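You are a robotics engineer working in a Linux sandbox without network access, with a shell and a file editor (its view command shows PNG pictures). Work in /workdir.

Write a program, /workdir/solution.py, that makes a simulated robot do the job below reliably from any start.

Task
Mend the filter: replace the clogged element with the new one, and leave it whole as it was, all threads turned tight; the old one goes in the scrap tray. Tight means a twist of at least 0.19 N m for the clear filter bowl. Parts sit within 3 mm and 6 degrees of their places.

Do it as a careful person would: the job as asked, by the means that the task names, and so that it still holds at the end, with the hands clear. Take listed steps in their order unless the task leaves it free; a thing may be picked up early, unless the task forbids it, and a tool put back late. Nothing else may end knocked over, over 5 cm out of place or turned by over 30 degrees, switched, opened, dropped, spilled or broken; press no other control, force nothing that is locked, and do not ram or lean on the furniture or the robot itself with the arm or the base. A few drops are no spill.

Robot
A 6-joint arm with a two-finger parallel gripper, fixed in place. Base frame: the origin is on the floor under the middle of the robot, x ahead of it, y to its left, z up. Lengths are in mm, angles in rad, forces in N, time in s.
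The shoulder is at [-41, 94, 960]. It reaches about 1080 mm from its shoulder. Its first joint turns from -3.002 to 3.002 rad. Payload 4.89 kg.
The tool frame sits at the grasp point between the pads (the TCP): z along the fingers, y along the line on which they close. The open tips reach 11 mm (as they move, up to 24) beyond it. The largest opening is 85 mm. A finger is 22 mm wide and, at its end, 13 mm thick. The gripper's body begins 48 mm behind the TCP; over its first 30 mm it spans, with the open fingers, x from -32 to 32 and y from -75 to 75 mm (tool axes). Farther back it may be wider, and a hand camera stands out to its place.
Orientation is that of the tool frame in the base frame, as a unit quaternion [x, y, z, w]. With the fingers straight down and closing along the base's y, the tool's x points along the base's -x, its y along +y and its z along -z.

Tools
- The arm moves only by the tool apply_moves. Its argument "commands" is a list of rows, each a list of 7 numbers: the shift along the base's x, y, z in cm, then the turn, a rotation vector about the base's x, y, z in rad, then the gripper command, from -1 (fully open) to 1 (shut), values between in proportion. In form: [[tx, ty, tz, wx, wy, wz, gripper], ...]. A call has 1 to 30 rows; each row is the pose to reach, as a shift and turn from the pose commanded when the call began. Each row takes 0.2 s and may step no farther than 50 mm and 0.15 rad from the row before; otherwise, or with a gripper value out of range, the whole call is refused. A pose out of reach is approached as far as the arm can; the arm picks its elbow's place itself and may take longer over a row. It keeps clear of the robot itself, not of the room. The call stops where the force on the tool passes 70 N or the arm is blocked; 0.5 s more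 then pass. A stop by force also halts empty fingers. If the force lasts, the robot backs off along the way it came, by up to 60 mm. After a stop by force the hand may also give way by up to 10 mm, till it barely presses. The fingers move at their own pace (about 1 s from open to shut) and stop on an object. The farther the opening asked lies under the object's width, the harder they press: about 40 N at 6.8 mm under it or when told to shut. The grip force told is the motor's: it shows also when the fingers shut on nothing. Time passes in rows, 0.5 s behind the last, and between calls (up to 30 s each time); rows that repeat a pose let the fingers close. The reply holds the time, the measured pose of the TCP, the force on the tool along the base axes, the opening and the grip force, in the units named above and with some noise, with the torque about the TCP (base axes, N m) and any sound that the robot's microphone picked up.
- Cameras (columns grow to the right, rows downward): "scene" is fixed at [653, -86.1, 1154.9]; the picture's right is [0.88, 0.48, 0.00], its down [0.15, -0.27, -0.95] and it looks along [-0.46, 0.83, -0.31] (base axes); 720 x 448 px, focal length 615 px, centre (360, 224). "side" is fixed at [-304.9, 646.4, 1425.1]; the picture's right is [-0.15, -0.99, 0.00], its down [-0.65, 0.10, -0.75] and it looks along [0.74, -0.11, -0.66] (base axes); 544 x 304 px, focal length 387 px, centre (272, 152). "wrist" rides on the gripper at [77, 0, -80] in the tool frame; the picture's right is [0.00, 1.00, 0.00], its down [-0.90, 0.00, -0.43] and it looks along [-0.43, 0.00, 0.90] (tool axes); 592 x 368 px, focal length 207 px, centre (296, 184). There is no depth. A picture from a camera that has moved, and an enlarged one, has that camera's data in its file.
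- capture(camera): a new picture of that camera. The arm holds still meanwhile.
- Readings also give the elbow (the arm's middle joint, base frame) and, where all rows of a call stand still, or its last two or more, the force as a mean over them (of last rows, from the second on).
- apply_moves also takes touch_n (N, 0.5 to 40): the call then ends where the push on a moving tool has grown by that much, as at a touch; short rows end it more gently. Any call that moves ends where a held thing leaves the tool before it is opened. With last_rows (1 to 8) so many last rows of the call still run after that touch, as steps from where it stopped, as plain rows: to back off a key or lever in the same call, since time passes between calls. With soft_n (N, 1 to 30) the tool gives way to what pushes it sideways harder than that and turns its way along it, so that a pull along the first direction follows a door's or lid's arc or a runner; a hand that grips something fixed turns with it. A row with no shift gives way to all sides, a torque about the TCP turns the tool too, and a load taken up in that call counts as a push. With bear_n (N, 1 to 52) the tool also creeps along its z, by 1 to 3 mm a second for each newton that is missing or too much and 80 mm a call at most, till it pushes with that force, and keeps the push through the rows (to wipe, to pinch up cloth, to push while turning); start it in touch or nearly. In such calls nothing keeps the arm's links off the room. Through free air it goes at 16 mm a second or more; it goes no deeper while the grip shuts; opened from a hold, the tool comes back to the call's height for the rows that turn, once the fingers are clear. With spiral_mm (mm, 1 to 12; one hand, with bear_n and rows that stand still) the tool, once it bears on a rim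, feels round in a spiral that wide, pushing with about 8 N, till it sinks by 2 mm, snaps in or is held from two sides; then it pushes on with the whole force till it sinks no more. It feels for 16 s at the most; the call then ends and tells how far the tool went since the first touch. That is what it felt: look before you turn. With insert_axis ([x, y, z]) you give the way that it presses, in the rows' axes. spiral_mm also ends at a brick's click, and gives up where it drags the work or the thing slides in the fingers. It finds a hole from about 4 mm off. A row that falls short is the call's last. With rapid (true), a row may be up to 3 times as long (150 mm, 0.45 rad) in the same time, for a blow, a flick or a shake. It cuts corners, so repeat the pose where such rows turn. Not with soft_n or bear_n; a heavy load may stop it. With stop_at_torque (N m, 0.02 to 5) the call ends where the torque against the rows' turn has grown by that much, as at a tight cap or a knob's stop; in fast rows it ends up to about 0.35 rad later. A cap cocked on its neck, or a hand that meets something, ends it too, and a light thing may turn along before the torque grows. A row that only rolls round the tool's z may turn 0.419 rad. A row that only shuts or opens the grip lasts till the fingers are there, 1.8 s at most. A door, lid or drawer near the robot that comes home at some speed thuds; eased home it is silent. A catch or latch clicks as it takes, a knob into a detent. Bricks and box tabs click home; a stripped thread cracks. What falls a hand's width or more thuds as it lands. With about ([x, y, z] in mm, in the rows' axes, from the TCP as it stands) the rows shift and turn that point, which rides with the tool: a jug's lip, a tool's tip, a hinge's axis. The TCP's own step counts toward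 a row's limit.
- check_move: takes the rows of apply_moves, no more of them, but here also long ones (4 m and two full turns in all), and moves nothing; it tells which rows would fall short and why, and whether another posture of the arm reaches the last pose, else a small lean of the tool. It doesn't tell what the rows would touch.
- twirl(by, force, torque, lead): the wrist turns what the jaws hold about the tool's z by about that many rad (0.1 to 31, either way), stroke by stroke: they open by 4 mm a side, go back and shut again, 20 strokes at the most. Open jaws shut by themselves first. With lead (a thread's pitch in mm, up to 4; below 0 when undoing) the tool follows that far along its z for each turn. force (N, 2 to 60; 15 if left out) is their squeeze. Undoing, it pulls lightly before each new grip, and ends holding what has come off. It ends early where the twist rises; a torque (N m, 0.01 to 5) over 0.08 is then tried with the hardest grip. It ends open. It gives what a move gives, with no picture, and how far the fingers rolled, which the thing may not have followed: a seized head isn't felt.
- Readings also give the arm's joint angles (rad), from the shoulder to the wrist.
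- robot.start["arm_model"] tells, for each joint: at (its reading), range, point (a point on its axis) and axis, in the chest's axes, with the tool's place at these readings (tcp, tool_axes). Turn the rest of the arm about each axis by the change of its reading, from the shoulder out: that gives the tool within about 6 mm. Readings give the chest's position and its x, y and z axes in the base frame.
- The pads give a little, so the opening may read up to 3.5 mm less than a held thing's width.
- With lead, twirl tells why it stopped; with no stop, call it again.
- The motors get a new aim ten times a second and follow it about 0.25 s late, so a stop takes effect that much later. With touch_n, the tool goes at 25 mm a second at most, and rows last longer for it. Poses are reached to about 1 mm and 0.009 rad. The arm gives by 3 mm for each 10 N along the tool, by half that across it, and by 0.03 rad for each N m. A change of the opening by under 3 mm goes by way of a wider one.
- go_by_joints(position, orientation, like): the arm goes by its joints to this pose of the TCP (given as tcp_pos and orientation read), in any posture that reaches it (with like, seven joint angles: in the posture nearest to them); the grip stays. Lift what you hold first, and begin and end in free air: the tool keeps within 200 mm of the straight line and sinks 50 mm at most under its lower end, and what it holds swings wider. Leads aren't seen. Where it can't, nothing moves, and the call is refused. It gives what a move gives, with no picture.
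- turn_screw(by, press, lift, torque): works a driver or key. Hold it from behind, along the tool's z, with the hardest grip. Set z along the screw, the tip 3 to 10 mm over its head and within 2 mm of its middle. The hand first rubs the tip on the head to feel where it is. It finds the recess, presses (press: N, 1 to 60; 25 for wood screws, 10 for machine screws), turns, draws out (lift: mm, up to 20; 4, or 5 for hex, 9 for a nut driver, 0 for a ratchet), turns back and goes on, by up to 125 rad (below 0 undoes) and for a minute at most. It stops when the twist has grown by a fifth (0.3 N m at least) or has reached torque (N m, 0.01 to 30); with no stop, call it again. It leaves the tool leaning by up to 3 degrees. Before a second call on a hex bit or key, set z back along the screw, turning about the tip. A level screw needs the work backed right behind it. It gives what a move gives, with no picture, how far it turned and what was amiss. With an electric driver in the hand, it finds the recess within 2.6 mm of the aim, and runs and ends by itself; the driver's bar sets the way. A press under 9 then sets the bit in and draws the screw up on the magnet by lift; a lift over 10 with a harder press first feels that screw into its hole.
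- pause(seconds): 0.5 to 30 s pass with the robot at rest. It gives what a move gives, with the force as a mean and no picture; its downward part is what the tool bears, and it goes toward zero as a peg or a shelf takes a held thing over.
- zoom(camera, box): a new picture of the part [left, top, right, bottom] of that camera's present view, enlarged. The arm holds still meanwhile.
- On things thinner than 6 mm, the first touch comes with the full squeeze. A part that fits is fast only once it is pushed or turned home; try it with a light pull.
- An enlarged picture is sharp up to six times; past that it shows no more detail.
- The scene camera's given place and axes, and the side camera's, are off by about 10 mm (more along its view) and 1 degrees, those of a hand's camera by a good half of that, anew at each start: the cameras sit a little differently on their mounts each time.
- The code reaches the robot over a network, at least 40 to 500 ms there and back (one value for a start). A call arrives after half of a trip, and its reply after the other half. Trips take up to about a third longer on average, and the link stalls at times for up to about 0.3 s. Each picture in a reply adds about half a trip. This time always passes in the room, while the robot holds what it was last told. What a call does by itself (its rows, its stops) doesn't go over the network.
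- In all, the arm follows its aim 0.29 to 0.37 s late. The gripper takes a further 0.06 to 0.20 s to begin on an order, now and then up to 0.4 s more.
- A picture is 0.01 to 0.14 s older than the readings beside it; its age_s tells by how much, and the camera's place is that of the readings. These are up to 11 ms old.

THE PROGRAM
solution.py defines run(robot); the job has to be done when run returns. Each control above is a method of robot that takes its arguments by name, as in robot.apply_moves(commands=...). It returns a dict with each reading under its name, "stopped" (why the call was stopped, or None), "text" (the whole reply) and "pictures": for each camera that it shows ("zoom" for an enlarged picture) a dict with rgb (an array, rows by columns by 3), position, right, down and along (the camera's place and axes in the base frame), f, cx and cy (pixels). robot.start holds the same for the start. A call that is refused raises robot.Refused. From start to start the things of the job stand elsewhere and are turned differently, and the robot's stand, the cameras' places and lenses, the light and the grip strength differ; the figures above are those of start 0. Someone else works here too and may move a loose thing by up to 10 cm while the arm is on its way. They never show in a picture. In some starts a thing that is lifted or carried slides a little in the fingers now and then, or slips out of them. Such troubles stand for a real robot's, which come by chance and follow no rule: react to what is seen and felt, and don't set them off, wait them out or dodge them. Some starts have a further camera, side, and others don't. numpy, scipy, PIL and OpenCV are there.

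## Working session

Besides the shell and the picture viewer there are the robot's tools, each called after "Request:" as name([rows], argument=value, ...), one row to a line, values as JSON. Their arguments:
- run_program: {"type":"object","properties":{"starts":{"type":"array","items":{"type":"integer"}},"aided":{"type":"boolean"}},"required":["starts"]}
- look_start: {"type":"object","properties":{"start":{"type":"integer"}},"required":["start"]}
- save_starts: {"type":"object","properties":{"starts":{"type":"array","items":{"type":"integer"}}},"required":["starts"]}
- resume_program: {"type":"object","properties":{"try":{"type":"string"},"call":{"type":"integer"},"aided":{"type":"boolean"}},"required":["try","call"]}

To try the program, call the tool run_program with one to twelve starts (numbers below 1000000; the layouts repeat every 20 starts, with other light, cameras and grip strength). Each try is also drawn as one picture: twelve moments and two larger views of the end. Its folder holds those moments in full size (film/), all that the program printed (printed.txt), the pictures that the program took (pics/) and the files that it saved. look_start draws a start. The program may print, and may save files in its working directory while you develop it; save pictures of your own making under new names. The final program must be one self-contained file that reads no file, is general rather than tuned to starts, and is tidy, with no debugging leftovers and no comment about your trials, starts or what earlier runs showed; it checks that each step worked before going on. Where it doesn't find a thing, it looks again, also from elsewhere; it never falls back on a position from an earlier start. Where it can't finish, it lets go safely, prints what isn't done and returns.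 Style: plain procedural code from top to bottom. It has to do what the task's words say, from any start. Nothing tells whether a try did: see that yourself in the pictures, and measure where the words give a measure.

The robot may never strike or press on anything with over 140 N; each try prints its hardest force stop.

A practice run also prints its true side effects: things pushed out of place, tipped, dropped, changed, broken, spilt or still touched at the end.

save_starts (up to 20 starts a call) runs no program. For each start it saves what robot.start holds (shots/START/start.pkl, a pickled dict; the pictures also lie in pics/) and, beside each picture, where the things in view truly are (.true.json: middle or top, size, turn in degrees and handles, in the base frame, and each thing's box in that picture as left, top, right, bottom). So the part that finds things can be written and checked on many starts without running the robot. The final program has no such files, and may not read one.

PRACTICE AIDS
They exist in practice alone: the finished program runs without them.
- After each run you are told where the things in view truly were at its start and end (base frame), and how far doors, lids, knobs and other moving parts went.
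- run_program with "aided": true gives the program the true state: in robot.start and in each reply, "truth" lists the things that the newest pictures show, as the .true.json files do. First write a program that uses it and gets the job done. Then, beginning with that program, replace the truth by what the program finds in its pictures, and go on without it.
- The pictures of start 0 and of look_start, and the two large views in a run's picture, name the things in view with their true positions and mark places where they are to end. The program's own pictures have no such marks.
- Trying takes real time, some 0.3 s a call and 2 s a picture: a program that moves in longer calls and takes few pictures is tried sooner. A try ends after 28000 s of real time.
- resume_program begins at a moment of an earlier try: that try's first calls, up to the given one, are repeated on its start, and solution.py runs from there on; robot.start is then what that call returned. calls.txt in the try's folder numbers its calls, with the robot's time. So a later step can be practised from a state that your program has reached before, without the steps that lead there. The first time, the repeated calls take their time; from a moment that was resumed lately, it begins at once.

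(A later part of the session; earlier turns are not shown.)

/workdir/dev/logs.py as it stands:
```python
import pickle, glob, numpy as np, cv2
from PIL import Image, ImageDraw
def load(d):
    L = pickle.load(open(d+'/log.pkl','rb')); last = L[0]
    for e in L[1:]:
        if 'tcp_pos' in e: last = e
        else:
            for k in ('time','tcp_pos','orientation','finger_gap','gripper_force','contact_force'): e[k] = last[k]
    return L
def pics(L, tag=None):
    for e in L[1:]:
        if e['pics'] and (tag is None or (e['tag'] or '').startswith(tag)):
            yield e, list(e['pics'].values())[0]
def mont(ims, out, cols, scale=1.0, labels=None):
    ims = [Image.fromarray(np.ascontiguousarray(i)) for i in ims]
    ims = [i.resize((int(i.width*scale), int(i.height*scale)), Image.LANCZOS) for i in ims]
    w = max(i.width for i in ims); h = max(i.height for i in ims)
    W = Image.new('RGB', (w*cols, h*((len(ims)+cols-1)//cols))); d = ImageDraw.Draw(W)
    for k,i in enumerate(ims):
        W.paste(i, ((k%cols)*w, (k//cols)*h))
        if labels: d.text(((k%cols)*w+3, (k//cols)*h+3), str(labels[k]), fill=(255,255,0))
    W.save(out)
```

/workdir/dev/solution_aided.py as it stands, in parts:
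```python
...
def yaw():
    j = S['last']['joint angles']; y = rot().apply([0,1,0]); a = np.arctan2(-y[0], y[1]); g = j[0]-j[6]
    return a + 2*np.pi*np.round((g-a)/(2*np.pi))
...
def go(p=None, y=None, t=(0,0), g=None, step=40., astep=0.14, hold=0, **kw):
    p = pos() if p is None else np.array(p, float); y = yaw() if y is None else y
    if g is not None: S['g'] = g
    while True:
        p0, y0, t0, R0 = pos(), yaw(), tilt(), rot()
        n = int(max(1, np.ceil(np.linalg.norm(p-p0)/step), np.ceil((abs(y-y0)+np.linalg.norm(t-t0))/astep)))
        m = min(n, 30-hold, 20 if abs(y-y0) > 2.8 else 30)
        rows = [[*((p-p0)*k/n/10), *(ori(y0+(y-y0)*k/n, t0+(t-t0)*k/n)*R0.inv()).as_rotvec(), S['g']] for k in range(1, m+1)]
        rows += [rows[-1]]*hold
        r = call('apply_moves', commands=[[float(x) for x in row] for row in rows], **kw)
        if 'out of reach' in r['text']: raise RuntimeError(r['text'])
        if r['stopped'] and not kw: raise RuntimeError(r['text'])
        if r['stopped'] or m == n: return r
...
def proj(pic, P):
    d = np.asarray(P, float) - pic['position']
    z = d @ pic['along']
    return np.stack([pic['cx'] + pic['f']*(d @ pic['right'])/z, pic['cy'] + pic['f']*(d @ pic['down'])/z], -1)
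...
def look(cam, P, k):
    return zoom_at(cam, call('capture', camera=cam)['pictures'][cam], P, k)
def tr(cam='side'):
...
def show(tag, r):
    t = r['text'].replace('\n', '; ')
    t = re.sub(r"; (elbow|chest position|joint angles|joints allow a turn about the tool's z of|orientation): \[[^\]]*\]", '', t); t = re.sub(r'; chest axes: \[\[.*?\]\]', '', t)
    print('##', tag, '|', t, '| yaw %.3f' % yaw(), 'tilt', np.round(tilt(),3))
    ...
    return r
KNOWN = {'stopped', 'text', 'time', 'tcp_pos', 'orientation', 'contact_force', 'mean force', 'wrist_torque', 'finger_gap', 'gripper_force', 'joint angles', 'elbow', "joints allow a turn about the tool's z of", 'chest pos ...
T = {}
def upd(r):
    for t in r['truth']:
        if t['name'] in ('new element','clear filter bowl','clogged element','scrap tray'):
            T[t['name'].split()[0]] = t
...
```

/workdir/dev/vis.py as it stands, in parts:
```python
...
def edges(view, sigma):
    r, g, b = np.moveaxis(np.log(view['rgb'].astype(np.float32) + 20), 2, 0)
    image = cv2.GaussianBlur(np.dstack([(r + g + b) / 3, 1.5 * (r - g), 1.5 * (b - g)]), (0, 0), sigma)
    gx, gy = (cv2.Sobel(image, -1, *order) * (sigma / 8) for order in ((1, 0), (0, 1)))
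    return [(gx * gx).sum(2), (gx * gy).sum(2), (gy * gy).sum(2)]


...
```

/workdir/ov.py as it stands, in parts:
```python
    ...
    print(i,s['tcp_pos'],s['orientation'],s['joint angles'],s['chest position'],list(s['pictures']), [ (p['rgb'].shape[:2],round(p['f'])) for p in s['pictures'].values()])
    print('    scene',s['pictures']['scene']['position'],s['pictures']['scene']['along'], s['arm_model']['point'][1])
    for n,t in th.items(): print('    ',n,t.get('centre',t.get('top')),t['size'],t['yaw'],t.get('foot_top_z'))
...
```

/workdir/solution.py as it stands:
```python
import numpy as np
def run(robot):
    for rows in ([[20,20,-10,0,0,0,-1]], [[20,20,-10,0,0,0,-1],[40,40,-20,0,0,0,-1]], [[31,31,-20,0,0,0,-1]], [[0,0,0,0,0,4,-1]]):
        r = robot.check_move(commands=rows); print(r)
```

```bash
cd /workdir && head -c 300 runs/013_start0/printed.txt; echo; cat > dev/main.py <<'E'
"""Replace the clogged element of a bench vacuum filter with the new one.

Lengths are in mm, angles in rad. The parts are round, so a part's pose is its centre and its axis.
The hand's pose is the TCP, a yaw (the heading across which the fingers close) and a pitch (the
fingers' lean from straight down toward that heading).
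"""
import itertools
from types import SimpleNamespace

import cv2
import numpy as np
from scipy.ndimage import map_coordinates
from scipy.optimize import least_squares
from scipy.spatial.transform import Rotation
from scipy.special import expit

UP = np.array([0.0, 0.0, 1.0])
BENCH_GUESS = 740       # only to start the search: the bench is measured once the filter is found
SEAT_HEIGHT = 32        # the filter's seat over the bench
TRAY_FLOOR, TRAY_RIM = 4, 30
TRAVEL, OVERVIEW = 152, 280     # heights of the TCP over the bench
THREAD_PITCH, THREAD_DEPTH = 2.0, 5.2
STROKE = 2.8            # the wrist's turn to either side of its middle
TIGHT = 0.42            # N m, well over the 0.19 asked for
CELL = 4                # of the bench map
ATTEMPTS = 5

state = SimpleNamespace()


class Trouble(Exception):
    """A step did not go as meant; the hand is freed and the step begins again with a new look."""


# ---------------------------------------------------------------- what the parts look like
# Points are given about a part's centre: z along its axis, x toward the camera.

def arc(radius, height, middle=0, half=180, count=24):
    """Short strokes (pairs of points) along a circle; middle and half-width in degrees."""
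    angles = np.radians(middle + half * (2 * (np.arange(count) + 0.5) / count - 1))
    return np.stack([np.c_[radius * np.cos(a), radius * np.sin(a), np.full(count, height)]
                     for a in (angles, angles + 0.01)], 1)


def flanks(radius, heights):
    """Short strokes along both sides of a cylinder."""
    return np.array([[[0, y, h], [0, y, h + 0.1]] for y in (-radius, radius) for h in heights])


def dots(*arcs):
    return np.concatenate(arcs)[:, 0]


def element(name, colour):
    return SimpleNamespace(
        name=name, radius=16.5, half=27, width=33, opening=52, grip=12,
        outline=np.concatenate([arc(16.5, 27, 180, 100), arc(16.3, 23.3, 0, 70, 20), arc(9.6, 27, 0, 100, 12),
                                arc(8.2, 23.3, 180, 70, 12), arc(16.3, -23.3, 0, 65, 12),
                                arc(16.3, -27, 0, 75, 12), flanks(16.2, range(-24, 1, 6))]),
        paint=[("grey", dots(arc(13, 27, count=12))), (colour, dots(*[arc(16, h, 0, 50, 4) for h in (-12, 0, 12)]))],
        surround=[("ground", dots(arc(23, 27, 180, 100, 10), arc(23, -27, 0, 100, 10)))])


OLD = element("clogged element", "brown")
NEW = element("new element", "grey")
BOWL = SimpleNamespace(
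    name="bowl", radius=28, half=32, width=51, opening=72, grip=9,
    outline=np.concatenate([arc(27.5, -32, 0, 75), arc(27.4, -16.5, count=36), arc(22.4, -16.5, 180, 105),
                            arc(22.5, -31.7, 180, 65)]),
    paint=[("dark", dots(arc(27, -24, 0, 70, 10))), ("dark", dots(arc(23, -22, 180, 70, 10)))],
    surround=[("ground", dots(arc(8, -24, count=6))), ("ground", dots(arc(36, -32, 0, 110, 12)))])
RING_FRONT = np.concatenate([arc(27.5, -32, 0, 75), arc(27.4, -16.5, 0, 110)])
CAP = np.concatenate([arc(16.5, 0, count=48), arc(9.6, 0), arc(8, -1.6)])
FILTER_PAINT = [("grey", dots(arc(13, 0, count=8))),
                ("brown", dots(*[arc(16, h, 0, 45, 3) for h in (-27, -19, -11)])),
                ("dark", dots(arc(27, -46, 0, 60, 8))),
                ("grey", dots(arc(32, -57, 0, 90, 8), arc(32, -75, 0, 60, 6))),
                ("mat", dots(arc(70, -86, 0, 120, 12)))]
GRID = np.stack(np.meshgrid(*[np.arange(-1100.0, 1100, CELL)] * 2), -1)


# ---------------------------------------------------------------- the arm

def call(control, **arguments):
    reply = getattr(state.robot, control)(**arguments)
    if "tcp_pos" in reply:
        state.reading = reply
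    return reply


def heading(yaw):
    return np.array([np.cos(yaw), np.sin(yaw), 0.0])


def bearing(point):
    """The yaw that faces a point from the arm's first joint."""
    return np.arctan2(*(point[:2] - state.pivot)[::-1])


def at_height(point, height):
    """The place at this height over the bench, above or below a point."""
    return np.array([point[0], point[1], state.bench + height])


def attitude(yaw, pitch):
    return Rotation.from_euler("ZY", [yaw, np.pi - pitch])


def tool_frame():
    return np.array(state.reading["tcp_pos"], float), Rotation.from_quat(state.reading["orientation"])


def hand():
    """TCP, yaw and pitch. The yaw is unwrapped by the joints, so it tells how far the wrist is wound."""
    position, rotation = tool_frame()
    across, along = rotation.apply([[0, 1, 0], [0, 0, 1]])
    joints = state.reading["joint angles"]
    yaw = np.arctan2(-across[0], across[1])
    yaw += 2 * np.pi * round((joints[0] - joints[-1] - yaw) / (2 * np.pi))
    return position, yaw, np.arctan2(along @ heading(yaw), -along[2])


def row(shift=(0, 0, 0), turn=(0, 0, 0)):
    return [float(value) for value in (*np.divide(shift, 10), *turn, 1 - 2 * state.opening / 85)]


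def row_to(position, yaw, pitch):
    here, rotation = tool_frame()
    return row(position - here, (attitude(yaw, pitch) * rotation.inv()).as_rotvec())


def send(rows, **stops):
    """Run the rows. Tells whether one of the stops asked for ended them; any other stop is trouble."""
    reply = call("apply_moves", commands=rows, **stops)
    if state.held and reply["finger_gap"] < state.held.width - 8:
        lost, state.held = state.held, None
        raise Trouble(f"the {lost.name} left the fingers")
    if "out of reach" in reply["text"]:
        raise Trouble("a pose was out of reach")
    if reply["stopped"] and not stops:
        raise Trouble(f"the arm was stopped: {reply['stopped']}")
    return bool(reply["stopped"])


def move(position, yaw=None, pitch=None, step=40, **stops):
    """Go straight to a pose, step mm a row. A yaw or pitch left out stays as it is."""
    goal = np.r_[position, hand()[1] if yaw is None else yaw, hand()[2] if pitch is None else pitch]
    for _ in range(6):
        start = np.hstack(hand())
        way = goal - start
        count = int(np.ceil(max(1, np.linalg.norm(way[:3]) / step, np.abs(way[3:]).sum() / 0.14)))
        poses = [start + way * (k + 1) / count for k in range(min(count, 20))]
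        stopped = send([row_to(pose[:3], *pose[3:]) for pose in poses], **stops)
        if stopped or count <= 20:
            return stopped
    raise Trouble("the arm does not get to its goal")


def settle(position, yaw, pitch):
    """Go to a pose near by, and correct what is left over."""
    for _ in range(4):
        move(position, yaw, pitch, step=15)
        if np.linalg.norm(hand()[0] - position) < 0.3:
            return


def twist(angle, rise=0.0, step=0.35, **stops):
    """Turn the upright hand about the vertical."""
    count = int(np.ceil(abs(angle) / step))
    return send([row(UP * rise * k / count, UP * angle * k / count) for k in range(1, count + 1)], **stops)


def set_fingers(opening):
    state.opening = opening
    send([row(), row()])


def reachable(positions, yaw, pitch):
    rows = [row_to(position, yaw, pitch) for position in positions]
    return not call("check_move", commands=rows).get("would fall short")


def rise():
    """Go straight up to the height at which the hand and what it holds pass over everything."""
    position = hand()[0]
    height = TRAVEL + (max(0, state.hang - state.held.grip) if state.held else 0)
    if position[2] < state.bench + height - 2:
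        move(at_height(position, height), step=20)


def travel(position, yaw, pitch=0.0):
    """Go over to a pose at or above the travelling height."""
    rise()
    move(position, yaw, pitch)


# ---------------------------------------------------------------- pictures

def unit(vectors):
    return vectors / np.maximum(np.linalg.norm(vectors, axis=-1, keepdims=True), 1e-9)


def camera_axes(picture):
    return np.column_stack([picture["right"], picture["down"], picture["along"]])


def mounted(picture, mount):
    """A view: the picture with its camera's pose corrected by a shift and a turn in the camera's axes."""
    axes = camera_axes(picture)
    return dict(picture, eye=picture["position"] + axes @ mount[:3],
                axes=axes @ Rotation.from_rotvec(mount[3:]).as_matrix())


def in_camera(view, points):
    return (points - view["eye"]) @ view["axes"]


def project(view, points):
    seen = in_camera(view, points)
    return seen[..., :2] / np.maximum(seen[..., 2:], 1) * view["f"] + [view["cx"], view["cy"]]


def in_picture(view, points):
    pixels = project(view, points)
    return np.all((pixels > 1) & (pixels < np.array(view["rgb"].shape[1::-1]) - 1), -1)


def sample(image, pixels):
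    return map_coordinates(image, [pixels[..., 1] - 0.5, pixels[..., 0] - 0.5], order=1)


def log_colours(picture):
    return np.log(cv2.GaussianBlur(picture["rgb"].astype(np.float32), (0, 0), 1.0) + 4)


def mat_colour(picture):
    """The colour of the green bench mat, which gives a camera's brightness and cast."""
    colours = log_colours(picture).reshape(-1, 3)
    colours = colours[colours[:, 1] > np.log(35)]
    green = colours @ [-0.5, 1, -0.5]
    return np.median(colours[green > np.percentile(green, 97) - 0.06], 0)


def coloured(view, mat):
    """Add to a view, for each colour, how well each pixel matches it (0 to 1)."""
    r, light, b = np.moveaxis(log_colours(view) - mat, 2, 0)
    warm, blue = r - light, b - light

    def hue(warm_middle, blue_middle, spread):
        return expit(4 * (1 - np.hypot(warm - warm_middle, blue - blue_middle) / spread))

    colours = dict(mat=hue(0, 0, 0.13) * expit((light + 0.9) / 0.1),
                   red=expit((warm - 0.72) / 0.05) * expit((blue + 0.1) / 0.05),
                   grey=hue(0.22, 0.13, 0.17),
                   brown=hue(0.5, -0.15, 0.26) * expit(-light / 0.1),
                   dark=expit((-0.5 - light) / 0.12))
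    return dict(view, ground=np.maximum(colours["mat"], colours["red"]), **colours)


def fixed_view(camera):
    picture = call("capture", camera=camera)["pictures"][camera]
    return coloured(mounted(picture, np.zeros(6)), mat_colour(picture))


def wide_view():
    """The hand camera's whole view. What it shows of the bench goes into the map of free places."""
    picture = call("capture", camera="wrist")["pictures"]["wrist"]
    if state.mat is None:
        state.mat = mat_colour(picture)
    view = coloured(mounted(picture, state.mount), state.mat)
    points = plane(0)
    position, rotation = tool_frame()
    rays = (points - view["eye"]) @ rotation.as_matrix()
    clear_of_hand = -rays[..., 0] < rays[..., 2] * (0.33 if state.held else 0.6)
    seen = in_picture(view, points) & clear_of_hand
    state.free[seen] = sample(view["mat"], project(view, points[seen])) > 0.4
    state.seen |= seen
    return view


def close_view(point):
    """An enlarged view from the hand camera of the 130 mm around a point."""
    first = state.robot.start["pictures"]["wrist"]
    position, rotation = tool_frame()
    turn = rotation * Rotation.from_quat(state.robot.start["orientation"]).inv()
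    camera = mounted(dict(first, position=position + turn.apply(first["position"] - state.robot.start["tcp_pos"]),
                          **{axis: turn.apply(first[axis]) for axis in ("right", "down", "along")}), state.mount)
    size = np.array(first["rgb"].shape[1::-1])
    box = size * np.clip(130 * first["f"] / in_camera(camera, point)[2] / size[1], 1 / 6, 1)
    corner = np.clip(project(camera, point) - box / 2, 0, size - box)
    reply = call("zoom", camera="wrist", box=[int(edge) for edge in (*corner, *(corner + box))])
    return coloured(mounted(reply["pictures"]["zoom"], state.mount), state.mat)


def overview(point):
    """Look down on a place from high up, or from as near to that as the arm reaches."""
    yaw = bearing(point)
    for beyond in range(40, -400, -40):
        position = at_height(point, OVERVIEW) + beyond * heading(yaw)
        if reachable([position], yaw, 0):
            travel(position, yaw)
            break
    return wide_view()


# ---------------------------------------------------------------- matching parts to pictures

def plane(height):
    """The bench map's cells, at a height over the bench."""
    return np.dstack([GRID, np.full(GRID.shape[:2], state.bench + height)])


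def lay(view, centres, axes, points):
    """The pixels of a part's points, for each of many poses."""
    to_eye = view["eye"] - centres
    axes = axes * np.where(np.sum(to_eye * axes, -1, keepdims=True) < 0, -1, 1)
    sideways = unit(np.cross(axes, to_eye))
    return project(view, centres[:, None] + points @ np.stack([np.cross(sideways, axes), sideways, axes], 1))


def upright(centres):
    centres = np.atleast_2d(centres)
    return centres, np.broadcast_to(UP, centres.shape)


def paint_score(view, centres, axes, paint):
    """How well each pose has the right colours in the right places (0 to 1)."""
    shares = [sample(view[colour], lay(view, centres, axes, points)).mean(1) for colour, points in paint]
    return np.prod(np.add(shares, 0.02), 0) ** (1 / len(paint))


def edge_tensor(view, sigma):
    r, g, b = np.moveaxis(np.log(view["rgb"].astype(np.float32) + 20), 2, 0)
    image = cv2.GaussianBlur(np.dstack([(r + g + b) / 3, 1.5 * (r - g), 1.5 * (b - g)]), (0, 0), sigma)
    gx, gy = (cv2.Sobel(image, -1, *order) * (sigma / 8) for order in ((1, 0), (0, 1)))
    return (gx * gx).sum(2), (gx * gy).sum(2), (gy * gy).sum(2)


def edge_score(view, tensor, centres, axes, outline):
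    """How well edges run along the outline at each pose: 2 to 4 at a match, under about 1 elsewhere."""
    pixels = lay(view, centres, axes, outline.reshape(-1, 3))
    tx, ty = np.moveaxis(unit(pixels[:, 1::2] - pixels[:, ::2]), 2, 0)
    xx, xy, yy = (sample(part, pixels[:, ::2]) for part in tensor)
    across = xx * ty * ty - 2 * xy * tx * ty + yy * tx * tx
    return np.log((4e-4 + across) / (4e-4 + 0.5 * (xx + yy - across))).mean(1)


def fit(view, outline, poses, start, span, scale):
    """Search from coarse to fine for the parameters whose pose puts the outline on edges.

    poses turns rows of parameters into centres and axes. Each parameter is searched within its span
    of start; its scale is the change that shifts the outline by about a millimetre.
    """
    best, scale = np.array(start, float), np.array(scale, float)
    pixels_per_mm = view["f"] / in_camera(view, poses(best[None])[0][0])[2]
    reach = np.round(np.array(span) / scale / 1.3).astype(int)
    for blur, step, rounds in ((1.0, 1.3, 1), (0.5, 0.5, 6), (0.3, 0.15, 6)):
        tensor = edge_tensor(view, max(1.0, blur * pixels_per_mm))
        for _ in range(rounds):
            steps = np.array(list(itertools.product(*[range(-n, n + 1) for n in reach])))
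            scores = edge_score(view, tensor, *poses(best + steps * step * scale), outline)
            best = best + steps[scores.argmax()] * step * scale
            reach = np.minimum(reach, 2)
            if np.abs(steps[scores.argmax()]).max() < 2:
                break
    return best, scores.max()


def likely_places(view, height, paint):
    """The few places at a height over the bench where an upright thing best matches its colours."""
    centres = plane(height).reshape(-1, 3)
    centres = centres[in_picture(view, centres) & (np.linalg.norm(centres[:, :2] - state.pivot, axis=1) < 1050)]
    scores = paint_score(view, *upright(centres), paint)
    places = []
    while len(places) < 3 and scores.size and scores.max() > 0.55:
        places.append((scores.max(), centres[scores.argmax()]))
        scores[np.linalg.norm(centres - places[-1][1], axis=1) < 40] = 0
    return places


def places_to_look(first):
    """The given place, then the nearest places all over the mat."""
    yield first
    visited = [first[:2]]
    for _ in range(7):
        cells = GRID[state.mat_seen | state.free]
        cells = cells[np.abs(np.linalg.norm(cells - state.pivot, axis=1) - 650) < 250]
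        cells = cells[np.linalg.norm(cells[:, None] - visited, axis=2).min(1) > 170]
        if len(cells):
            visited.append(cells[np.linalg.norm(cells - first[:2], axis=1).argmin()])
            yield visited[-1]


# ---------------------------------------------------------------- finding things

def locate(part, centre, span=9):
    """The exact centre of a part that stands about there, or None if it does not."""
    view = close_view(centre)
    centre, score = fit(view, part.outline, upright, centre, (span, span, 0), (1, 1, 1))
    if score > 1.5 and paint_score(view, *upright(centre), part.paint)[0] > 0.5:
        return centre


def search(part):
    """Look for a loose part, first where it was last known to be. Returns its centre."""
    for place in places_to_look(state.last_place.get(part.name, state.seat)):
        view = overview(place)
        for _, guess in likely_places(view, part.half, part.paint + part.surround):
            centre = locate(part, guess, 12)
            if centre is not None:
                state.last_place[part.name] = centre
                return centre
    raise Trouble(f"the {part.name} is not to be found")


def look_at_seat():
    """Hover over the filter, with the fingers open."""
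    set_fingers(BOWL.opening)
    travel(at_height(state.seat, TRAVEL), pitch=0, yaw=hand()[1] if over_seat() else bearing(state.seat))


def over_seat():
    return np.linalg.norm((hand()[0] - state.seat)[:2]) < 10


def seated(part):
    """The element's centre if it sits on the filter's seat, else None."""
    look_at_seat()
    centre = locate(part, state.seat + part.half * UP, 4)
    if centre is not None and np.linalg.norm((centre - state.seat)[:2]) < 2.8:
        return centre


def bowl_height():
    """How high the bowl's lower rim is over the seat, or None if the bowl is not on the filter."""
    look_at_seat()
    centre = state.seat + (BOWL.half + 3) * UP
    view = close_view(centre)
    centre, score = fit(view, RING_FRONT, upright, centre, (0, 0, 9), (1, 1, 1))
    if score > 1.2 and paint_score(view, *upright(centre), BOWL.paint[:1])[0] > 0.5:
        return centre[2] - BOWL.half - state.seat[2]


def red_patch(view):
    """The largest red patch at the height of the tray's rim, as a rectangle of map cells, or None."""
    red = (sample(view["red"], project(view, plane(TRAY_RIM))) > 0.5).astype(np.uint8)
    red = cv2.morphologyEx(red, cv2.MORPH_OPEN, np.ones((3, 3), np.uint8))
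    red[np.linalg.norm(GRID - state.seat[:2], axis=2) > 500] = 0
    patches = cv2.findContours(red, cv2.RETR_EXTERNAL, cv2.CHAIN_APPROX_NONE)[0]
    patches = [patch for patch in patches if cv2.contourArea(patch) * CELL ** 2 > 1500]
    if patches:
        corners = cv2.boxPoints(cv2.minAreaRect(max(patches, key=cv2.contourArea)))
        return corners * CELL + GRID[0, 0]


def find_tray():
    """The scrap tray's middle and the direction of its long side."""
    for place in places_to_look(state.last_place.get("tray", state.seat)):
        for _ in range(3):
            corners = red_patch(overview(place))
            if corners is None:
                break
            short, long = sorted(np.diff(corners[:3], axis=0), key=np.linalg.norm)
            whole = abs(np.linalg.norm(long) - 120) < 20 and abs(np.linalg.norm(short) - 100) < 20
            from_above = np.linalg.norm(corners.mean(0) - place[:2]) < 40
            place = corners.mean(0)
            if whole and from_above:
                state.last_place["tray"] = place
                return place, unit(long)
    raise Trouble("the scrap tray is not to be found")


def clearance(blocked):
    """The distance from each cell of the bench map to the nearest blocked one."""
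    blocked = cv2.morphologyEx(blocked.astype(np.uint8), cv2.MORPH_OPEN, np.ones((2, 2), np.uint8))
    return cv2.distanceTransform(1 - blocked, cv2.DIST_L2, 5) * CELL


def free_spot():
    """A place on the mat near the filter, well within reach and well away from other things."""
    room = clearance(~state.free)
    reach = np.linalg.norm(GRID - state.pivot, axis=2)
    merit = 4 * np.minimum(room, 90) - np.linalg.norm(GRID - state.seat[:2], axis=2) - 0.3 * reach
    merit[(room < 55) | (reach > 800) | (reach < 400)] = -np.inf
    if np.isinf(merit.max()):
        raise Trouble("no free place is in sight")
    return GRID.reshape(-1, 2)[merit.argmax()]


# ---------------------------------------------------------------- picking up and setting down

def choose_grasp(part, centre):
    """The yaw with most room for the fingers, and the least pitch at which the arm reaches."""
    blocked = state.seen & ~state.free & (np.linalg.norm(GRID - centre[:2], axis=2) > 1.3 * part.radius + 12)
    room = clearance(blocked)

    def merit(turn):
        offsets = np.outer([-1.7, -1, 1, 1.7], heading(bearing(centre) + turn + np.pi / 2)[:2])
        fingers = centre[:2] + offsets * (part.opening / 2 + 10)
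        return min(sample(room, (fingers - GRID[0, 0]) / CELL + 0.5).min(), 30) - 2 * abs(turn)

    turns = sorted(np.radians(np.arange(-90, 91, 15)), key=merit, reverse=True)
    way = [at_height(centre, TRAVEL + 5), centre + part.grip * UP]
    for turn, pitch in [(turns[0], 0)] + [(0, lean) for lean in (0.15, 0.3, 0.45, 0.6)]:
        yaw = bearing(centre) + turn
        if reachable([position + 8 * heading(bearing(centre)) for position in way], yaw, pitch):
            return yaw, pitch
    raise Trouble(f"the {part.name} is out of reach")


def close_on(part):
    set_fingers(0)
    if not part.width - 4.5 < state.reading["finger_gap"] < part.width + 5.5:
        raise Trouble(f"the fingers did not close on the {part.name}")


def take_hold(part):
    """Note that a standing part has been gripped and is now carried."""
    state.held, state.hang, state.lean = part, part.grip, hand()[2]


def check_hold():
    """Measure how far the held part hangs under the TCP, and at which pitch of the hand it is upright."""
    position, rotation = tool_frame()

    def poses(rows):
        axes = rotation.apply(np.c_[-np.sin(rows[:, 1]), np.zeros(len(rows)), -np.cos(rows[:, 1])])
        return position - axes * rows[:, :1], axes

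    start = np.array([state.hang + 8, state.lean])
    view = close_view(poses(start[None])[0][0] + 10 * UP)
    (hang, lean), score = fit(view, state.held.outline, poses, start, (18, 0.45), (1, 0.03))
    if score < 1.5:
        raise Trouble(f"the {state.held.name} does not sit properly in the fingers")
    state.hang = hang
    if abs(lean - state.lean) > 0.06:
        state.lean = lean


def pick(part, centre):
    """Come down on a standing part, looking on the way, and lift it. False if it is no longer there."""
    yaw, pitch = choose_grasp(part, centre)
    set_fingers(part.opening)
    travel(at_height(centre, TRAVEL), yaw, pitch)
    for height in (None, part.half + 28, part.grip):
        if height and move(centre + height * UP, yaw, pitch, step=5, touch_n=8):
            raise Trouble(f"the fingers met something near the {part.name}")
        centre = locate(part, centre)
        if centre is None:
            return False
    settle(centre + part.grip * UP, yaw, pitch)
    close_on(part)
    take_hold(part)
    rise()
    check_hold()
    return True


def fetch(part):
    """Find a loose part and pick it up, following it if someone moves it."""
    for _ in range(4):
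        known = state.last_place.get(part.name)
        centre = search(part)
        if known is None or np.linalg.norm(centre[:2] - known[:2]) > 25:
            centre = search(part)
        if pick(part, centre):
            return
    raise Trouble(f"the {part.name} was not where it had been seen")


def carry_to(place, yaw):
    """Bring the held part over a place, upright, and check how it is held."""
    rise()
    state.last_place[state.held.name] = place
    move(np.r_[place[:2], hand()[0][2]], yaw, state.lean)
    check_hold()
    rise()


def held_foot():
    """The height of the held part's lower end."""
    return hand()[0][2] - state.hang - state.held.half


def lower_to(place, yaw, clear, force):
    """Lower the held part from clear mm over a place until it touches."""
    foot = place + (state.hang + state.held.half) * UP
    settle(foot + clear * UP, yaw, state.lean)
    if not move(foot - 10 * UP, yaw, state.lean, step=3, touch_n=force):
        raise Trouble(f"the {state.held.name} touched nothing")


def release():
    part, state.held = state.held, None
    set_fingers(part.opening)
    rise()


def set_down(place, yaw, ground):
    """Stand the held part on the mat or in the red tray. False if the place turns out not to be clear."""
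    carry_to(place, yaw)
    view = wide_view()
    room = dots(*[arc(radius, 0, 0, 95, 10) for radius in (8, 18, state.held.radius + 12)])
    if paint_score(view, *upright(place), [(ground, room)])[0] < 0.85:
        return False
    lower_to(place, yaw, 25, 3)
    check_hold()
    if held_foot() > place[2] + 6:
        raise Trouble(f"the {state.held.name} came down on something")
    release()
    return True


def park():
    """Stand the held part on a free place of the bench."""
    for _ in range(4):
        spot = free_spot()
        if set_down(at_height(spot, 0), bearing(spot), "mat"):
            return
        state.free[np.linalg.norm(GRID - spot, axis=2) < 20] = False
    raise Trouble(f"there is no room for the {state.held.name}")


def free_hand():
    """Get the hand empty and up in the air, whatever has happened."""
    try:
        if state.held:
            park()
    except Trouble:
        if state.held:
            move(at_height(hand()[0], 30), step=5, touch_n=3)
    state.held = None
    if state.opening < NEW.opening:
        set_fingers(min(85, max(NEW.opening, state.reading["finger_gap"] + 20)))
    rise()


# ---------------------------------------------------------------- the bowl's thread

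def wrist_middle():
    """The yaw at which the wrist of the upright hand is in the middle of its range."""
    return state.reading["joint angles"][0]


def grip_bowl(height, yaw):
    """Take a new grip on the bowl, whose rim is this high over the seat."""
    set_fingers(BOWL.opening)
    position = state.seat + (height + BOWL.half + BOWL.grip) * UP
    if abs(yaw - hand()[1]) > 0.2:
        twist(yaw - hand()[1])
    settle(position, yaw, 0)
    close_on(BOWL)


def unscrew(height):
    """Undo the bowl stroke by stroke until a light pull lifts it."""
    for _ in range(6):
        grip_bowl(height, wrist_middle() - STROKE)
        for angle, step in ((0.5, 0.1), (2 * STROKE - 0.5, 0.35)):
            twist(angle, THREAD_PITCH * angle / (2 * np.pi), step)
        height += THREAD_PITCH * STROKE / np.pi
        if height > THREAD_DEPTH - 0.3:
            position, height = hand()[0], THREAD_DEPTH
            if not move(position + 10 * UP, step=2, touch_n=10):
                return
            move(position)
    raise Trouble("the bowl does not come off")


def tighten():
    """Turn on in small steps. True once the twist has been felt to be enough."""
    twists = []
    while len(twists) < 20 and hand()[1] > wrist_middle() - STROKE - 0.1:
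        twist(-0.05)
        twists.append(state.reading["wrist_torque"][2])
        if twists[-1] > TIGHT or len(twists) >= 3 and np.mean(twists[-3:]) > 0.8 * TIGHT:
            return True
    return False


def screw_on(height):
    """Turn the gripped bowl down its thread and make it tight."""
    for _ in range(7):
        yaw = hand()[1]
        snug = twist(wrist_middle() - STROKE - yaw, step=0.2, bear_n=5, stop_at_torque=0.15)
        if snug and tighten():
            return
        height = max(0, height - THREAD_PITCH * (yaw - hand()[1]) / (2 * np.pi))
        grip_bowl(height, wrist_middle() + STROKE)
    raise Trouble("the bowl does not get tight")


# ---------------------------------------------------------------- the job

def solve_mount(sightings, cap):
    """The hand camera's true mount and the cap's true place, from views with the cap seen in each."""
    def misfit(values):
        errors = [values[:3] / 6, values[3:6] / 0.015]
        for view, seen in sightings:
            expected, distance = in_camera(mounted(view, values[:6]), values[6:]), np.linalg.norm(seen)
            errors += [(unit(expected) - unit(seen)) * distance / 0.15, [(np.linalg.norm(expected) / distance - 1) / 0.01]]
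        return np.concatenate(errors)

    solution = least_squares(misfit, np.r_[state.mount, cap], loss="soft_l1", x_scale=[1] * 3 + [0.01] * 3 + [1] * 3)
    return solution.x[:6], solution.x[6:]


def measure_filter(cap):
    """Look at the old element's cap from all round, to measure the filter and the hand camera's mount."""
    sightings, facing = [], bearing(cap)
    state.mount = np.zeros(6)
    for pose in (None, (0, 0.45, 80), (0.3, 0, 50), (-1.3, 0, 90), (-2.8, 0, 45), (-2.8, 0, -10)):
        if pose:
            turn, pitch, distance = pose
            position = cap - attitude(facing + turn, pitch).apply(distance * UP)
            if move(position, facing + turn, pitch, **(dict(step=5, touch_n=8) if distance < 0 else {})):
                raise Trouble("the fingers met the filter")
        view = close_view(cap)
        found, score = fit(view, CAP, upright, cap, (14, 14, 12 if pose else 28), (1, 1, 3))
        if score < 1.5:
            return False
        sightings.append((view, in_camera(view, found)))
        state.mount, cap = solve_mount(sightings, found)
    state.seat = cap - 2 * OLD.half * UP
    state.bench = state.seat[2] - SEAT_HEIGHT
    return True


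def find_filter():
    set_fingers(85)
    height = SEAT_HEIGHT + 2 * OLD.half
    guesses = [(0, hand()[0])]
    for camera in state.robot.start["pictures"]:
        if camera != "wrist":
            view = fixed_view(camera)
            state.mat_seen |= sample(view["mat"], project(view, plane(0))) > 0.8
            guesses += likely_places(view, height, FILTER_PAINT)
    guesses = [place for _, place in sorted(guesses, key=lambda guess: -guess[0])]
    for place in itertools.chain(guesses[:2], places_to_look(guesses[0])):
        view = overview(place - 60 * heading(bearing(place))[:len(place)])
        for _, cap in likely_places(view, height, FILTER_PAINT):
            if measure_filter(cap):
                return
            if hand()[0][2] < state.bench + OVERVIEW - 10:
                break
    raise Trouble("the filter is not to be found")


def take_bowl_off():
    overview(state.seat - 110 * heading(bearing(state.seat)))
    height = bowl_height()
    if height is None:
        if state.bowl_home is None:
            raise Trouble("no bowl is seen on the filter")
        return
    if state.bowl_home is None:
        state.bowl_home = height
    unscrew(max(0, height - state.bowl_home))
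    take_hold(BOWL)
    rise()
    check_hold()
    park()


def scrap_old_element():
    middle, long_side = find_tray()
    centre = seated(OLD)
    if centre is None:
        fetch(OLD)
    elif not pick(OLD, centre):
        raise Trouble("the clogged element was lost from sight")
    yaw = bearing(middle)
    if abs(state.lean) < 0.1:
        yaw += (np.arctan2(long_side[1], long_side[0]) - yaw) % np.pi - np.pi / 2
    if not set_down(at_height(middle, TRAY_FLOOR), yaw, "red"):
        raise Trouble("the tray is no longer where it was seen")
    if locate(OLD, at_height(middle, TRAY_FLOOR + OLD.half)) is None:
        raise Trouble("the clogged element is not seen in the tray")


def fit_new_element():
    if seated(NEW) is not None:
        return
    fetch(NEW)
    yaw = bearing(state.seat)
    carry_to(state.seat, yaw)
    lower_to(state.seat, yaw, 40, 5)
    check_hold()
    if held_foot() > state.seat[2] + 4:
        send([row()] * 5, bear_n=8, spiral_mm=4, insert_axis=[0, 0, -1])
        check_hold()
    if held_foot() > state.seat[2] + 4:
        raise Trouble("the new element does not go down on its seat")
    release()
    if seated(NEW) is None:
        raise Trouble("the new element is not seen on its seat")


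def put_bowl_on():
    height = bowl_height()
    if height is not None:
        unscrew(max(0, height - state.bowl_home))
        take_hold(BOWL)
        park()
    if seated(NEW) is None:
        fit_new_element()
    fetch(BOWL)
    yaw = bearing(state.seat) + STROKE - 0.2
    carry_to(state.seat, yaw)
    if abs(state.lean) > 0.05:
        raise Trouble("the bowl is held aslant")
    state.lean = 0
    lower_to(state.seat, yaw, 2 * NEW.half + 12, 4)
    if held_foot() > state.seat[2] + 30:
        raise Trouble("the bowl does not go down over the element")
    state.held = None
    screw_on(THREAD_DEPTH)
    height = bowl_height()
    if height is None or height > state.bowl_home + 1.5:
        raise Trouble("the bowl is not fully down")


def run(robot):
    start = robot.start
    vars(state).update(
        robot=robot, reading=start, opening=85, held=None, bench=BENCH_GUESS, mount=np.zeros(6), mat=None,
        bowl_home=None, last_place={}, pivot=np.add(start["chest position"], start["arm_model"]["point"][0])[:2],
        **{name: np.zeros(GRID.shape[:2], bool) for name in ("free", "seen", "mat_seen")})
    steps = [("find the filter", find_filter),
             ("take the bowl off", take_bowl_off),
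             ("put the clogged element in the scrap tray", scrap_old_element),
             ("fit the new element", fit_new_element),
             ("screw the bowl on tight", put_bowl_on)]
    for index, (title, step) in enumerate(steps):
        for _ in range(ATTEMPTS):
            try:
                step()
                break
            except (Trouble, robot.Refused) as trouble:
                print(f"While trying to {title}: {trouble}")
                free_hand()
        else:
            print("Not done:", "; ".join(title for title, _ in steps[index:]))
            return
    print("The filter is mended.")
E
cat > dev/hook.py <<'E'


# ======================= development log =======================
import pickle as _pickle, sys as _sys, traceback as _tb
LOG = []
def _stack():
    f = _sys._getframe(2); out = []
    while f and f.f_code.co_name != '_run':
        if not f.f_code.co_name.startswith(('_', '<')) and f.f_code.co_name not in ('call', 'run'): out.append(f.f_code.co_name)
        f = f.f_back
    return '/'.join(out[::-1])
_call, _fit, _paint, _likely, _run0 = call, fit, paint_score, likely_places, run
def call(control, **kw):
    r = _call(control, **kw)
    e = {k: v for k, v in r.items() if k != 'pictures'}; e.update(name=control, kw=kw, tag=_stack(), mount=state.mount.copy(), bench=state.bench)
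    e['pics'] = {c: dict(p) for c, p in r['pictures'].items()}; e['notes'] = []
    LOG.append(e); return r
def fit(view, outline, poses, start, span, scale):
    b, s = _fit(view, outline, poses, start, span, scale); LOG[-1]['notes'].append(('fit', np.array(start), b, s)); return b, s
def paint_score(view, centres, axes, paint):
    s = _paint(view, centres, axes, paint)
    if len(s) == 1: LOG[-1]['notes'].append(('paint', s[0]))
    return s
def likely_places(*a):
    r = _likely(*a); LOG[-1]['notes'].append(('likely', r)); return r
def _ti(self, msg):
    Exception.__init__(self, msg); LOG[-1]['notes'].append(('trouble', msg))
Trouble.__init__ = _ti
def run(robot):
    try: _run0(robot)
    finally:
        first = dict(robot.start); first['final'] = {k: v for k, v in vars(state).items() if k not in ('robot', 'reading', 'held')}
        _pickle.dump([first] + LOG, open('log.pkl', 'wb'))
E
cat > dev/show.py <<'E'
import sys; sys.path.insert(0,'dev')
from logs import *
np.set_printoptions(precision=1, suppress=True, linewidth=220)
L=load(sys.argv[1]); lo=int(sys.argv[2]) if len(sys.argv)>2 else 0; hi=int(sys.argv[3]) if len(sys.argv)>3 else 10**6
full=len(sys.argv)>4
for i,e in enumerate(L[1:],1):
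    if not lo<=i<=hi: continue
    if not(e['notes'] or e['stopped'] or full): continue
    n=[]
    for x in e['notes']:
        if x[0]=='fit': n.append('fit %s s=%.2f'%(np.array2string(x[2],precision=2),x[3]))
        elif x[0]=='paint': n.append('p=%.2f'%x[1])
        elif x[0]=='likely': n.append(' '.join('%.2f@%s'%(s,c[:2].astype(int)) for s,c in x[1]))
        else: n.append('!! '+x[1])
    tag='/'.join(e['tag'].split('/')[-4:])
    print(i, e['time'], tag, np.array(e['tcp_pos']), 'g',e['finger_gap'], ' '.join(n), ('STOP '+e['stopped'][:60]) if e['stopped'] else '', ('tq %.2f f %s'%(e['wrist_torque'][2],np.array(e['contact_force']))) if full and 'wrist_torque' in e else '')
E
cat > dev/build.sh <<'E'
#!/bin/sh
cd /workdir; if [ "$1" = final ]; then cp dev/main.py solution.py; else cat dev/main.py dev/hook.py $1 > solution.py; fi; python3 -c "import solution"; rm -rf __pycache__
E
chmod +x dev/build.sh; dev/build.sh
```

```text
{'stopped': None, 'text': 'every row is in reach', 'every row is in reach': '', 'truth': [{'name': 'new element', 'centre': [112.0, 707.0, 767.0], 'size': [33.0, 33.0, 54.0], 'yaw': 103.0, 'tilt': 0, 'foot_top_z': [740.0, 794.0]}, {'name': 'clear filter bowl', 'centre': [340.0, 685.0, 804.0], 'size'
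```

Request:
run_program(starts=[40])

```text
start 40: the program ran to its end; ended at 315 s after 245 calls; force stops 0; side effects: none; picture: runs/014_start40/film.png
truly, at the start (base frame, mm): new element middle [112.0, 707.0, 767.0], turned 103.0 degrees; clear filter bowl middle [340.0, 685.0, 804.0], turned 0.0 degrees; clogged element middle [340.0, 685.0, 799.0], turned 0.0 degrees; scrap tray top [525.0, 625.0, 744.0], turned 0.0 degrees; scrap tray middle [525.0, 625.0, 755.0], turned 0.0 degrees
truly, at the end (base frame, mm): new element middle [340.0, 685.0, 799.0], turned 133.0 degrees; clear filter bowl middle [340.0, 685.0, 804.0], turned 66.0 degrees; clogged element middle [527.0, 624.0, 771.0], turned 22.0 degrees; scrap tray top [525.0, 625.0, 744.0], turned 0.0 degrees; scrap tray middle [525.0, 625.0, 755.0], turned 0.0 degrees
While trying to fit the new element: the new element left the fingers
The filter is mended.
```

```bash
cd /workdir && python3 dev/show.py runs/014_start40
```

```text
2 1.1 find_filter/fixed_view [ 250.   546.7 1048.8] g 85.3 0.93@[356 648] 0.60@[-276  880] 0.60@[336 684]  
3 1.1 find_filter/fixed_view [ 250.   546.7 1048.8] g 85.3 0.94@[348 688] 0.60@[ 308 1012] 0.55@[ 352 1008]  
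6 8.5 find_filter/overview/wide_view [ 340.3  669.4 1019.8] g 85.3 0.74@[344 692] 0.63@[ 264 1016] 0.63@[648 840]  
7 8.5 find_filter/measure_filter/close_view [ 340.3  669.4 1019.8] g 85.3 fit [341.4  691.35 832.3 ] s=2.50  
9 13.7 find_filter/measure_filter/close_view [328.4 660.3 904.4] g 85.3 fit [340.9 688.9 833.8] s=2.03  
11 16.6 find_filter/measure_filter/close_view [341.1 687.4 881.6] g 85.3 fit [340.81 691.1  826.97] s=2.27  
13 20.8 find_filter/measure_filter/close_view [337.9 685.7 917.2] g 85.3 fit [341.37 686.71 827.7 ] s=2.88  
15 24.7 find_filter/measure_filter/close_view [339.3 685.6 870.7] g 85.3 fit [339.39 684.9  826.23] s=3.12  
17 28.5 find_filter/measure_filter/close_view [339.9 684.3 815.9] g 85.3 fit [339.26 685.04 825.69] s=2.41  
25 39.4 take_bowl_off/bowl_height/close_view [338.7 685.1 892.1] g 72.4 fit [339.62 684.74 804.51] s=2.67 p=0.78  
52 88.5 take_bowl_off/check_hold/close_view [339.  684.4 891.2] g 50.7 fit [ 8.75 -0.01] s=3.23  
54 93.3 set_down/carry_to/check_hold/close_view [260.5 584.1 892. ] g 50.7 fit [ 9.3  -0.02] s=2.55  
55 93.3 take_bowl_off/park/set_down/wide_view [260.5 584.1 892. ] g 50.7 p=0.99  
60 101.4 set_down/lower_to/move/send [260.1 584.  780.7] g 50.7  STOP stopped in row 11: the force on the tool changed by as much  
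61 101.4 park/set_down/check_hold/close_view [260.1 584.  780.7] g 50.7 fit [ 9.15 -0.01] s=1.81  
72 114.3 scrap_old_element/seated/locate/close_view [339.7 684.7 892.5] g 72.3 fit [339.12 684.89 798.76] s=3.03 p=0.94  
76 117.0 scrap_old_element/pick/locate/close_view [338.3 684.8 891.2] g 52.2 fit [339.62 685.04 798.76] s=3.06 p=0.94  
78 119.6 scrap_old_element/pick/locate/close_view [340.  684.7 855.1] g 52.2 fit [339.47 684.74 798.76] s=3.24 p=0.94  
80 122.4 scrap_old_element/pick/locate/close_view [339.9 684.6 810.6] g 52.2 fit [339.47 684.89 798.76] s=3.21 p=0.95  
87 129.5 scrap_old_element/pick/check_hold/close_view [339.1 684.6 891.7] g 31.9 fit [12.85 -0.01] s=2.50  
89 131.5 set_down/carry_to/check_hold/close_view [526.  625.3 891.4] g 31.9 fit [13.2 -0. ] s=2.77  
90 131.5 scrap_old_element/set_down/wide_view [526.  625.3 891.4] g 31.9 p=0.99  
95 139.4 set_down/lower_to/move/send [526.6 623.9 783.5] g 31.9  STOP stopped in row 11: the force on the tool changed by as much  
96 139.4 scrap_old_element/set_down/check_hold/close_view [526.6 623.9 783.5] g 31.9 fit [12.9  0. ] s=3.00  
99 143.1 scrap_old_element/locate/close_view [526.5 623.8 892.2] g 52.2 fit [526.35 623.35 770.76] s=3.98 p=0.96  
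102 146.5 fit_new_element/seated/locate/close_view [339.9 685.4 891. ] g 71.9 fit [337.67 681.49 798.76] s=0.71  
105 148.3 fetch/search/overview/wide_view [ 354.1  721.  1020.4] g 71.9 0.94@[112 700] 0.80@[272 976] 0.78@[584 872]  
106 148.3 fetch/search/locate/close_view [ 354.1  721.  1020.4] g 71.9 fit [112.35 700.   766.76] s=3.79 p=0.94  
109 151.2 fetch/search/overview/wide_view [ 115.5  741.2 1019.9] g 71.9 0.95@[112 708] 0.78@[-240  916] 0.77@[288 956]  
110 151.2 fetch/search/locate/close_view [ 115.5  741.2 1019.9] g 71.9 fit [112.65 706.7  766.76] s=2.59 p=0.96  
114 154.9 fetch/pick/locate/close_view [113.3 705.9 891.8] g 51.6 fit [111.35 706.85 766.76] s=3.70 p=0.96  
116 158.9 fetch/pick/locate/close_view [111.  706.8 822.2] g 51.6 fit [111.2  707.2  766.76] s=4.24 p=0.95  
118 161.7 fetch/pick/locate/close_view [111.1 706.8 778.5] g 51.6 fit [111.05 706.85 766.76] s=4.23 p=0.96  
122 166.4 fetch/pick/check_hold/close_view [111.6 707.2 892.3] g 31.3 fit [12.05 -0.01] s=3.07  
123 168.6 fit_new_element/carry_to/move/send [307.8 687.9 891.1] g 0.0 !! the new element left the fingers STOP stopped in row 6: the held thing left the tool; the commande 
127 172.9 fit_new_element/seated/locate/close_view [339.2 684.3 891.8] g 72.4 fit [338.47 680.84 798.76] s=0.74  
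130 174.7 fetch/search/overview/wide_view [ 354.8  721.9 1019.4] g 72.4 0.94@[164 700] 0.79@[272 976] 0.78@[588 872]  
131 174.7 fetch/search/locate/close_view [ 354.8  721.9 1019.4] g 72.4 fit [164.   701.8  766.76] s=3.74 p=0.94  
134 177.1 fetch/search/overview/wide_view [ 169.8  741.  1021.3] g 72.4 0.96@[164 708] 0.77@[360 944] 0.77@[668 792]  
135 177.1 fetch/search/locate/close_view [ 169.8  741.  1021.3] g 72.4 fit [164.2  707.   766.76] s=2.63 p=0.96  
139 180.8 fetch/pick/locate/close_view [163.2 706.7 891.9] g 52.2 fit [163.25 707.35 766.76] s=3.73 p=0.96  
141 184.8 fetch/pick/locate/close_view [164.7 708.7 820.2] g 52.2 fit [153.15 715.6  766.76] s=0.17  
145 188.0 fetch/search/overview/wide_view [ 169.5  747.1 1020. ] g 52.2 0.96@[228 704] 0.79@[312 944] 0.79@[ 84 972]  
146 188.0 fetch/search/locate/close_view [ 169.5  747.1 1020. ] g 52.2 fit [227.5  703.5  766.76] s=3.20 p=0.96  
149 189.9 fetch/search/overview/wide_view [ 236.5  741.7 1020.4] g 52.2 0.94@[228 704] 0.80@[-232 1008] 0.79@[324 712]  
150 189.9 fetch/search/locate/close_view [ 236.5  741.7 1020.4] g 52.2 fit [227.65 701.6  766.76] s=2.54 p=0.96  
154 193.6 fetch/pick/locate/close_view [227.7 701.3 892.2] g 52.2 fit [225.85 702.25 766.76] s=3.65 p=0.96  
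156 197.6 fetch/pick/locate/close_view [226.6 703.  820.6] g 52.2 fit [226.   702.6  766.76] s=3.70 p=0.96  
158 200.3 fetch/pick/locate/close_view [226.3 702.7 779. ] g 52.2 fit [225.65 702.6  766.76] s=3.68 p=0.96  
165 207.7 fetch/pick/check_hold/close_view [224.9 702.2 892.2] g 31.9 fit [11.25 -0.01] s=3.12  
167 209.7 fit_new_element/carry_to/check_hold/close_view [341.  684.1 892.4] g 31.9 fit [11.1  -0.01] s=2.96  
172 217.7 fit_new_element/lower_to/move/send [339.4 684.9 810.5] g 31.9  STOP stopped in row 16: the force on the tool changed by as much  
173 217.7 fit_new_element/check_hold/close_view [339.4 684.9 810.5] g 31.9 fit [11.6 -0. ] s=2.71  
178 223.5 fit_new_element/seated/locate/close_view [339.6 685.2 891.5] g 72.0 fit [339.62 685.69 798.76] s=3.54 p=0.96  
181 225.8 put_bowl_on/bowl_height/close_view [339.4 683.7 891.4] g 72.0 fit [339.62 684.74 814.86] s=0.73  
184 228.0 put_bowl_on/seated/locate/close_view [339.7 685.3 891.5] g 72.0 fit [338.97 685.69 798.76] s=3.57 p=0.96  
187 229.8 fetch/search/overview/wide_view [ 272.6  622.1 1019.9] g 72.0 0.95@[496 624] 0.91@[492 664] 0.83@[536 608]  
188 229.8 fetch/search/locate/close_view [ 272.6  622.1 1019.9] g 72.0 fit [495.35 612.1  771.76] s=0.71  
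189 229.8 fetch/search/locate/close_view [ 272.6  622.1 1019.9] g 72.0 fit [490.5  660.25 771.76] s=0.78  
190 229.8 fetch/search/locate/close_view [ 272.6  622.1 1019.9] g 72.0 fit [548.55 609.3  771.76] s=0.69  
193 232.9 fetch/search/overview/wide_view [ 155.7  494.8 1019.7] g 72.0 0.98@[484 660] 0.96@[488 612] 0.95@[256 584]  
194 232.9 fetch/search/locate/close_view [ 155.7  494.8 1019.7] g 72.0 fit [491.15 668.35 771.76] s=0.79  
195 232.9 fetch/search/locate/close_view [ 155.7  494.8 1019.7] g 72.0 fit [477.45 611.5  771.76] s=0.66  
196 232.9 fetch/search/locate/close_view [ 155.7  494.8 1019.7] g 72.0 fit [257.3  585.8  771.76] s=2.61 p=0.97  
200 237.2 fetch/pick/locate/close_view [257.4 585.4 892. ] g 72.0 fit [259.55 583.2  771.76] s=2.69 p=0.86  
202 240.8 fetch/pick/locate/close_view [259.2 583.2 832. ] g 72.0 fit [259.35 583.2  771.76] s=2.23 p=0.89  
204 244.0 fetch/pick/locate/close_view [259.4 583.3 780.5] g 72.0 fit [259.35 583.7  771.76] s=2.25 p=0.99  
211 251.5 fetch/pick/check_hold/close_view [259.3 583.6 892.9] g 50.6 fit [ 9.85 -0.01] s=2.59  
213 256.3 put_bowl_on/carry_to/check_hold/close_view [340.4 685.3 891.8] g 50.6 fit [ 9.1  -0.01] s=3.19  
219 265.9 put_bowl_on/lower_to/move/send [339.6 684.6 818.4] g 50.6  STOP stopped in row 3: the force on the tool changed by as much a 
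236 306.9 put_bowl_on/screw_on/twist/send [340.  684.9 812.2] g 50.9  STOP stopped in row 24: the torque grew by the amount asked; the  
245 315.3 put_bowl_on/bowl_height/close_view [340.1 684.8 891.5] g 72.5 fit [339.62 684.74 804.01] s=2.50 p=0.74  
```

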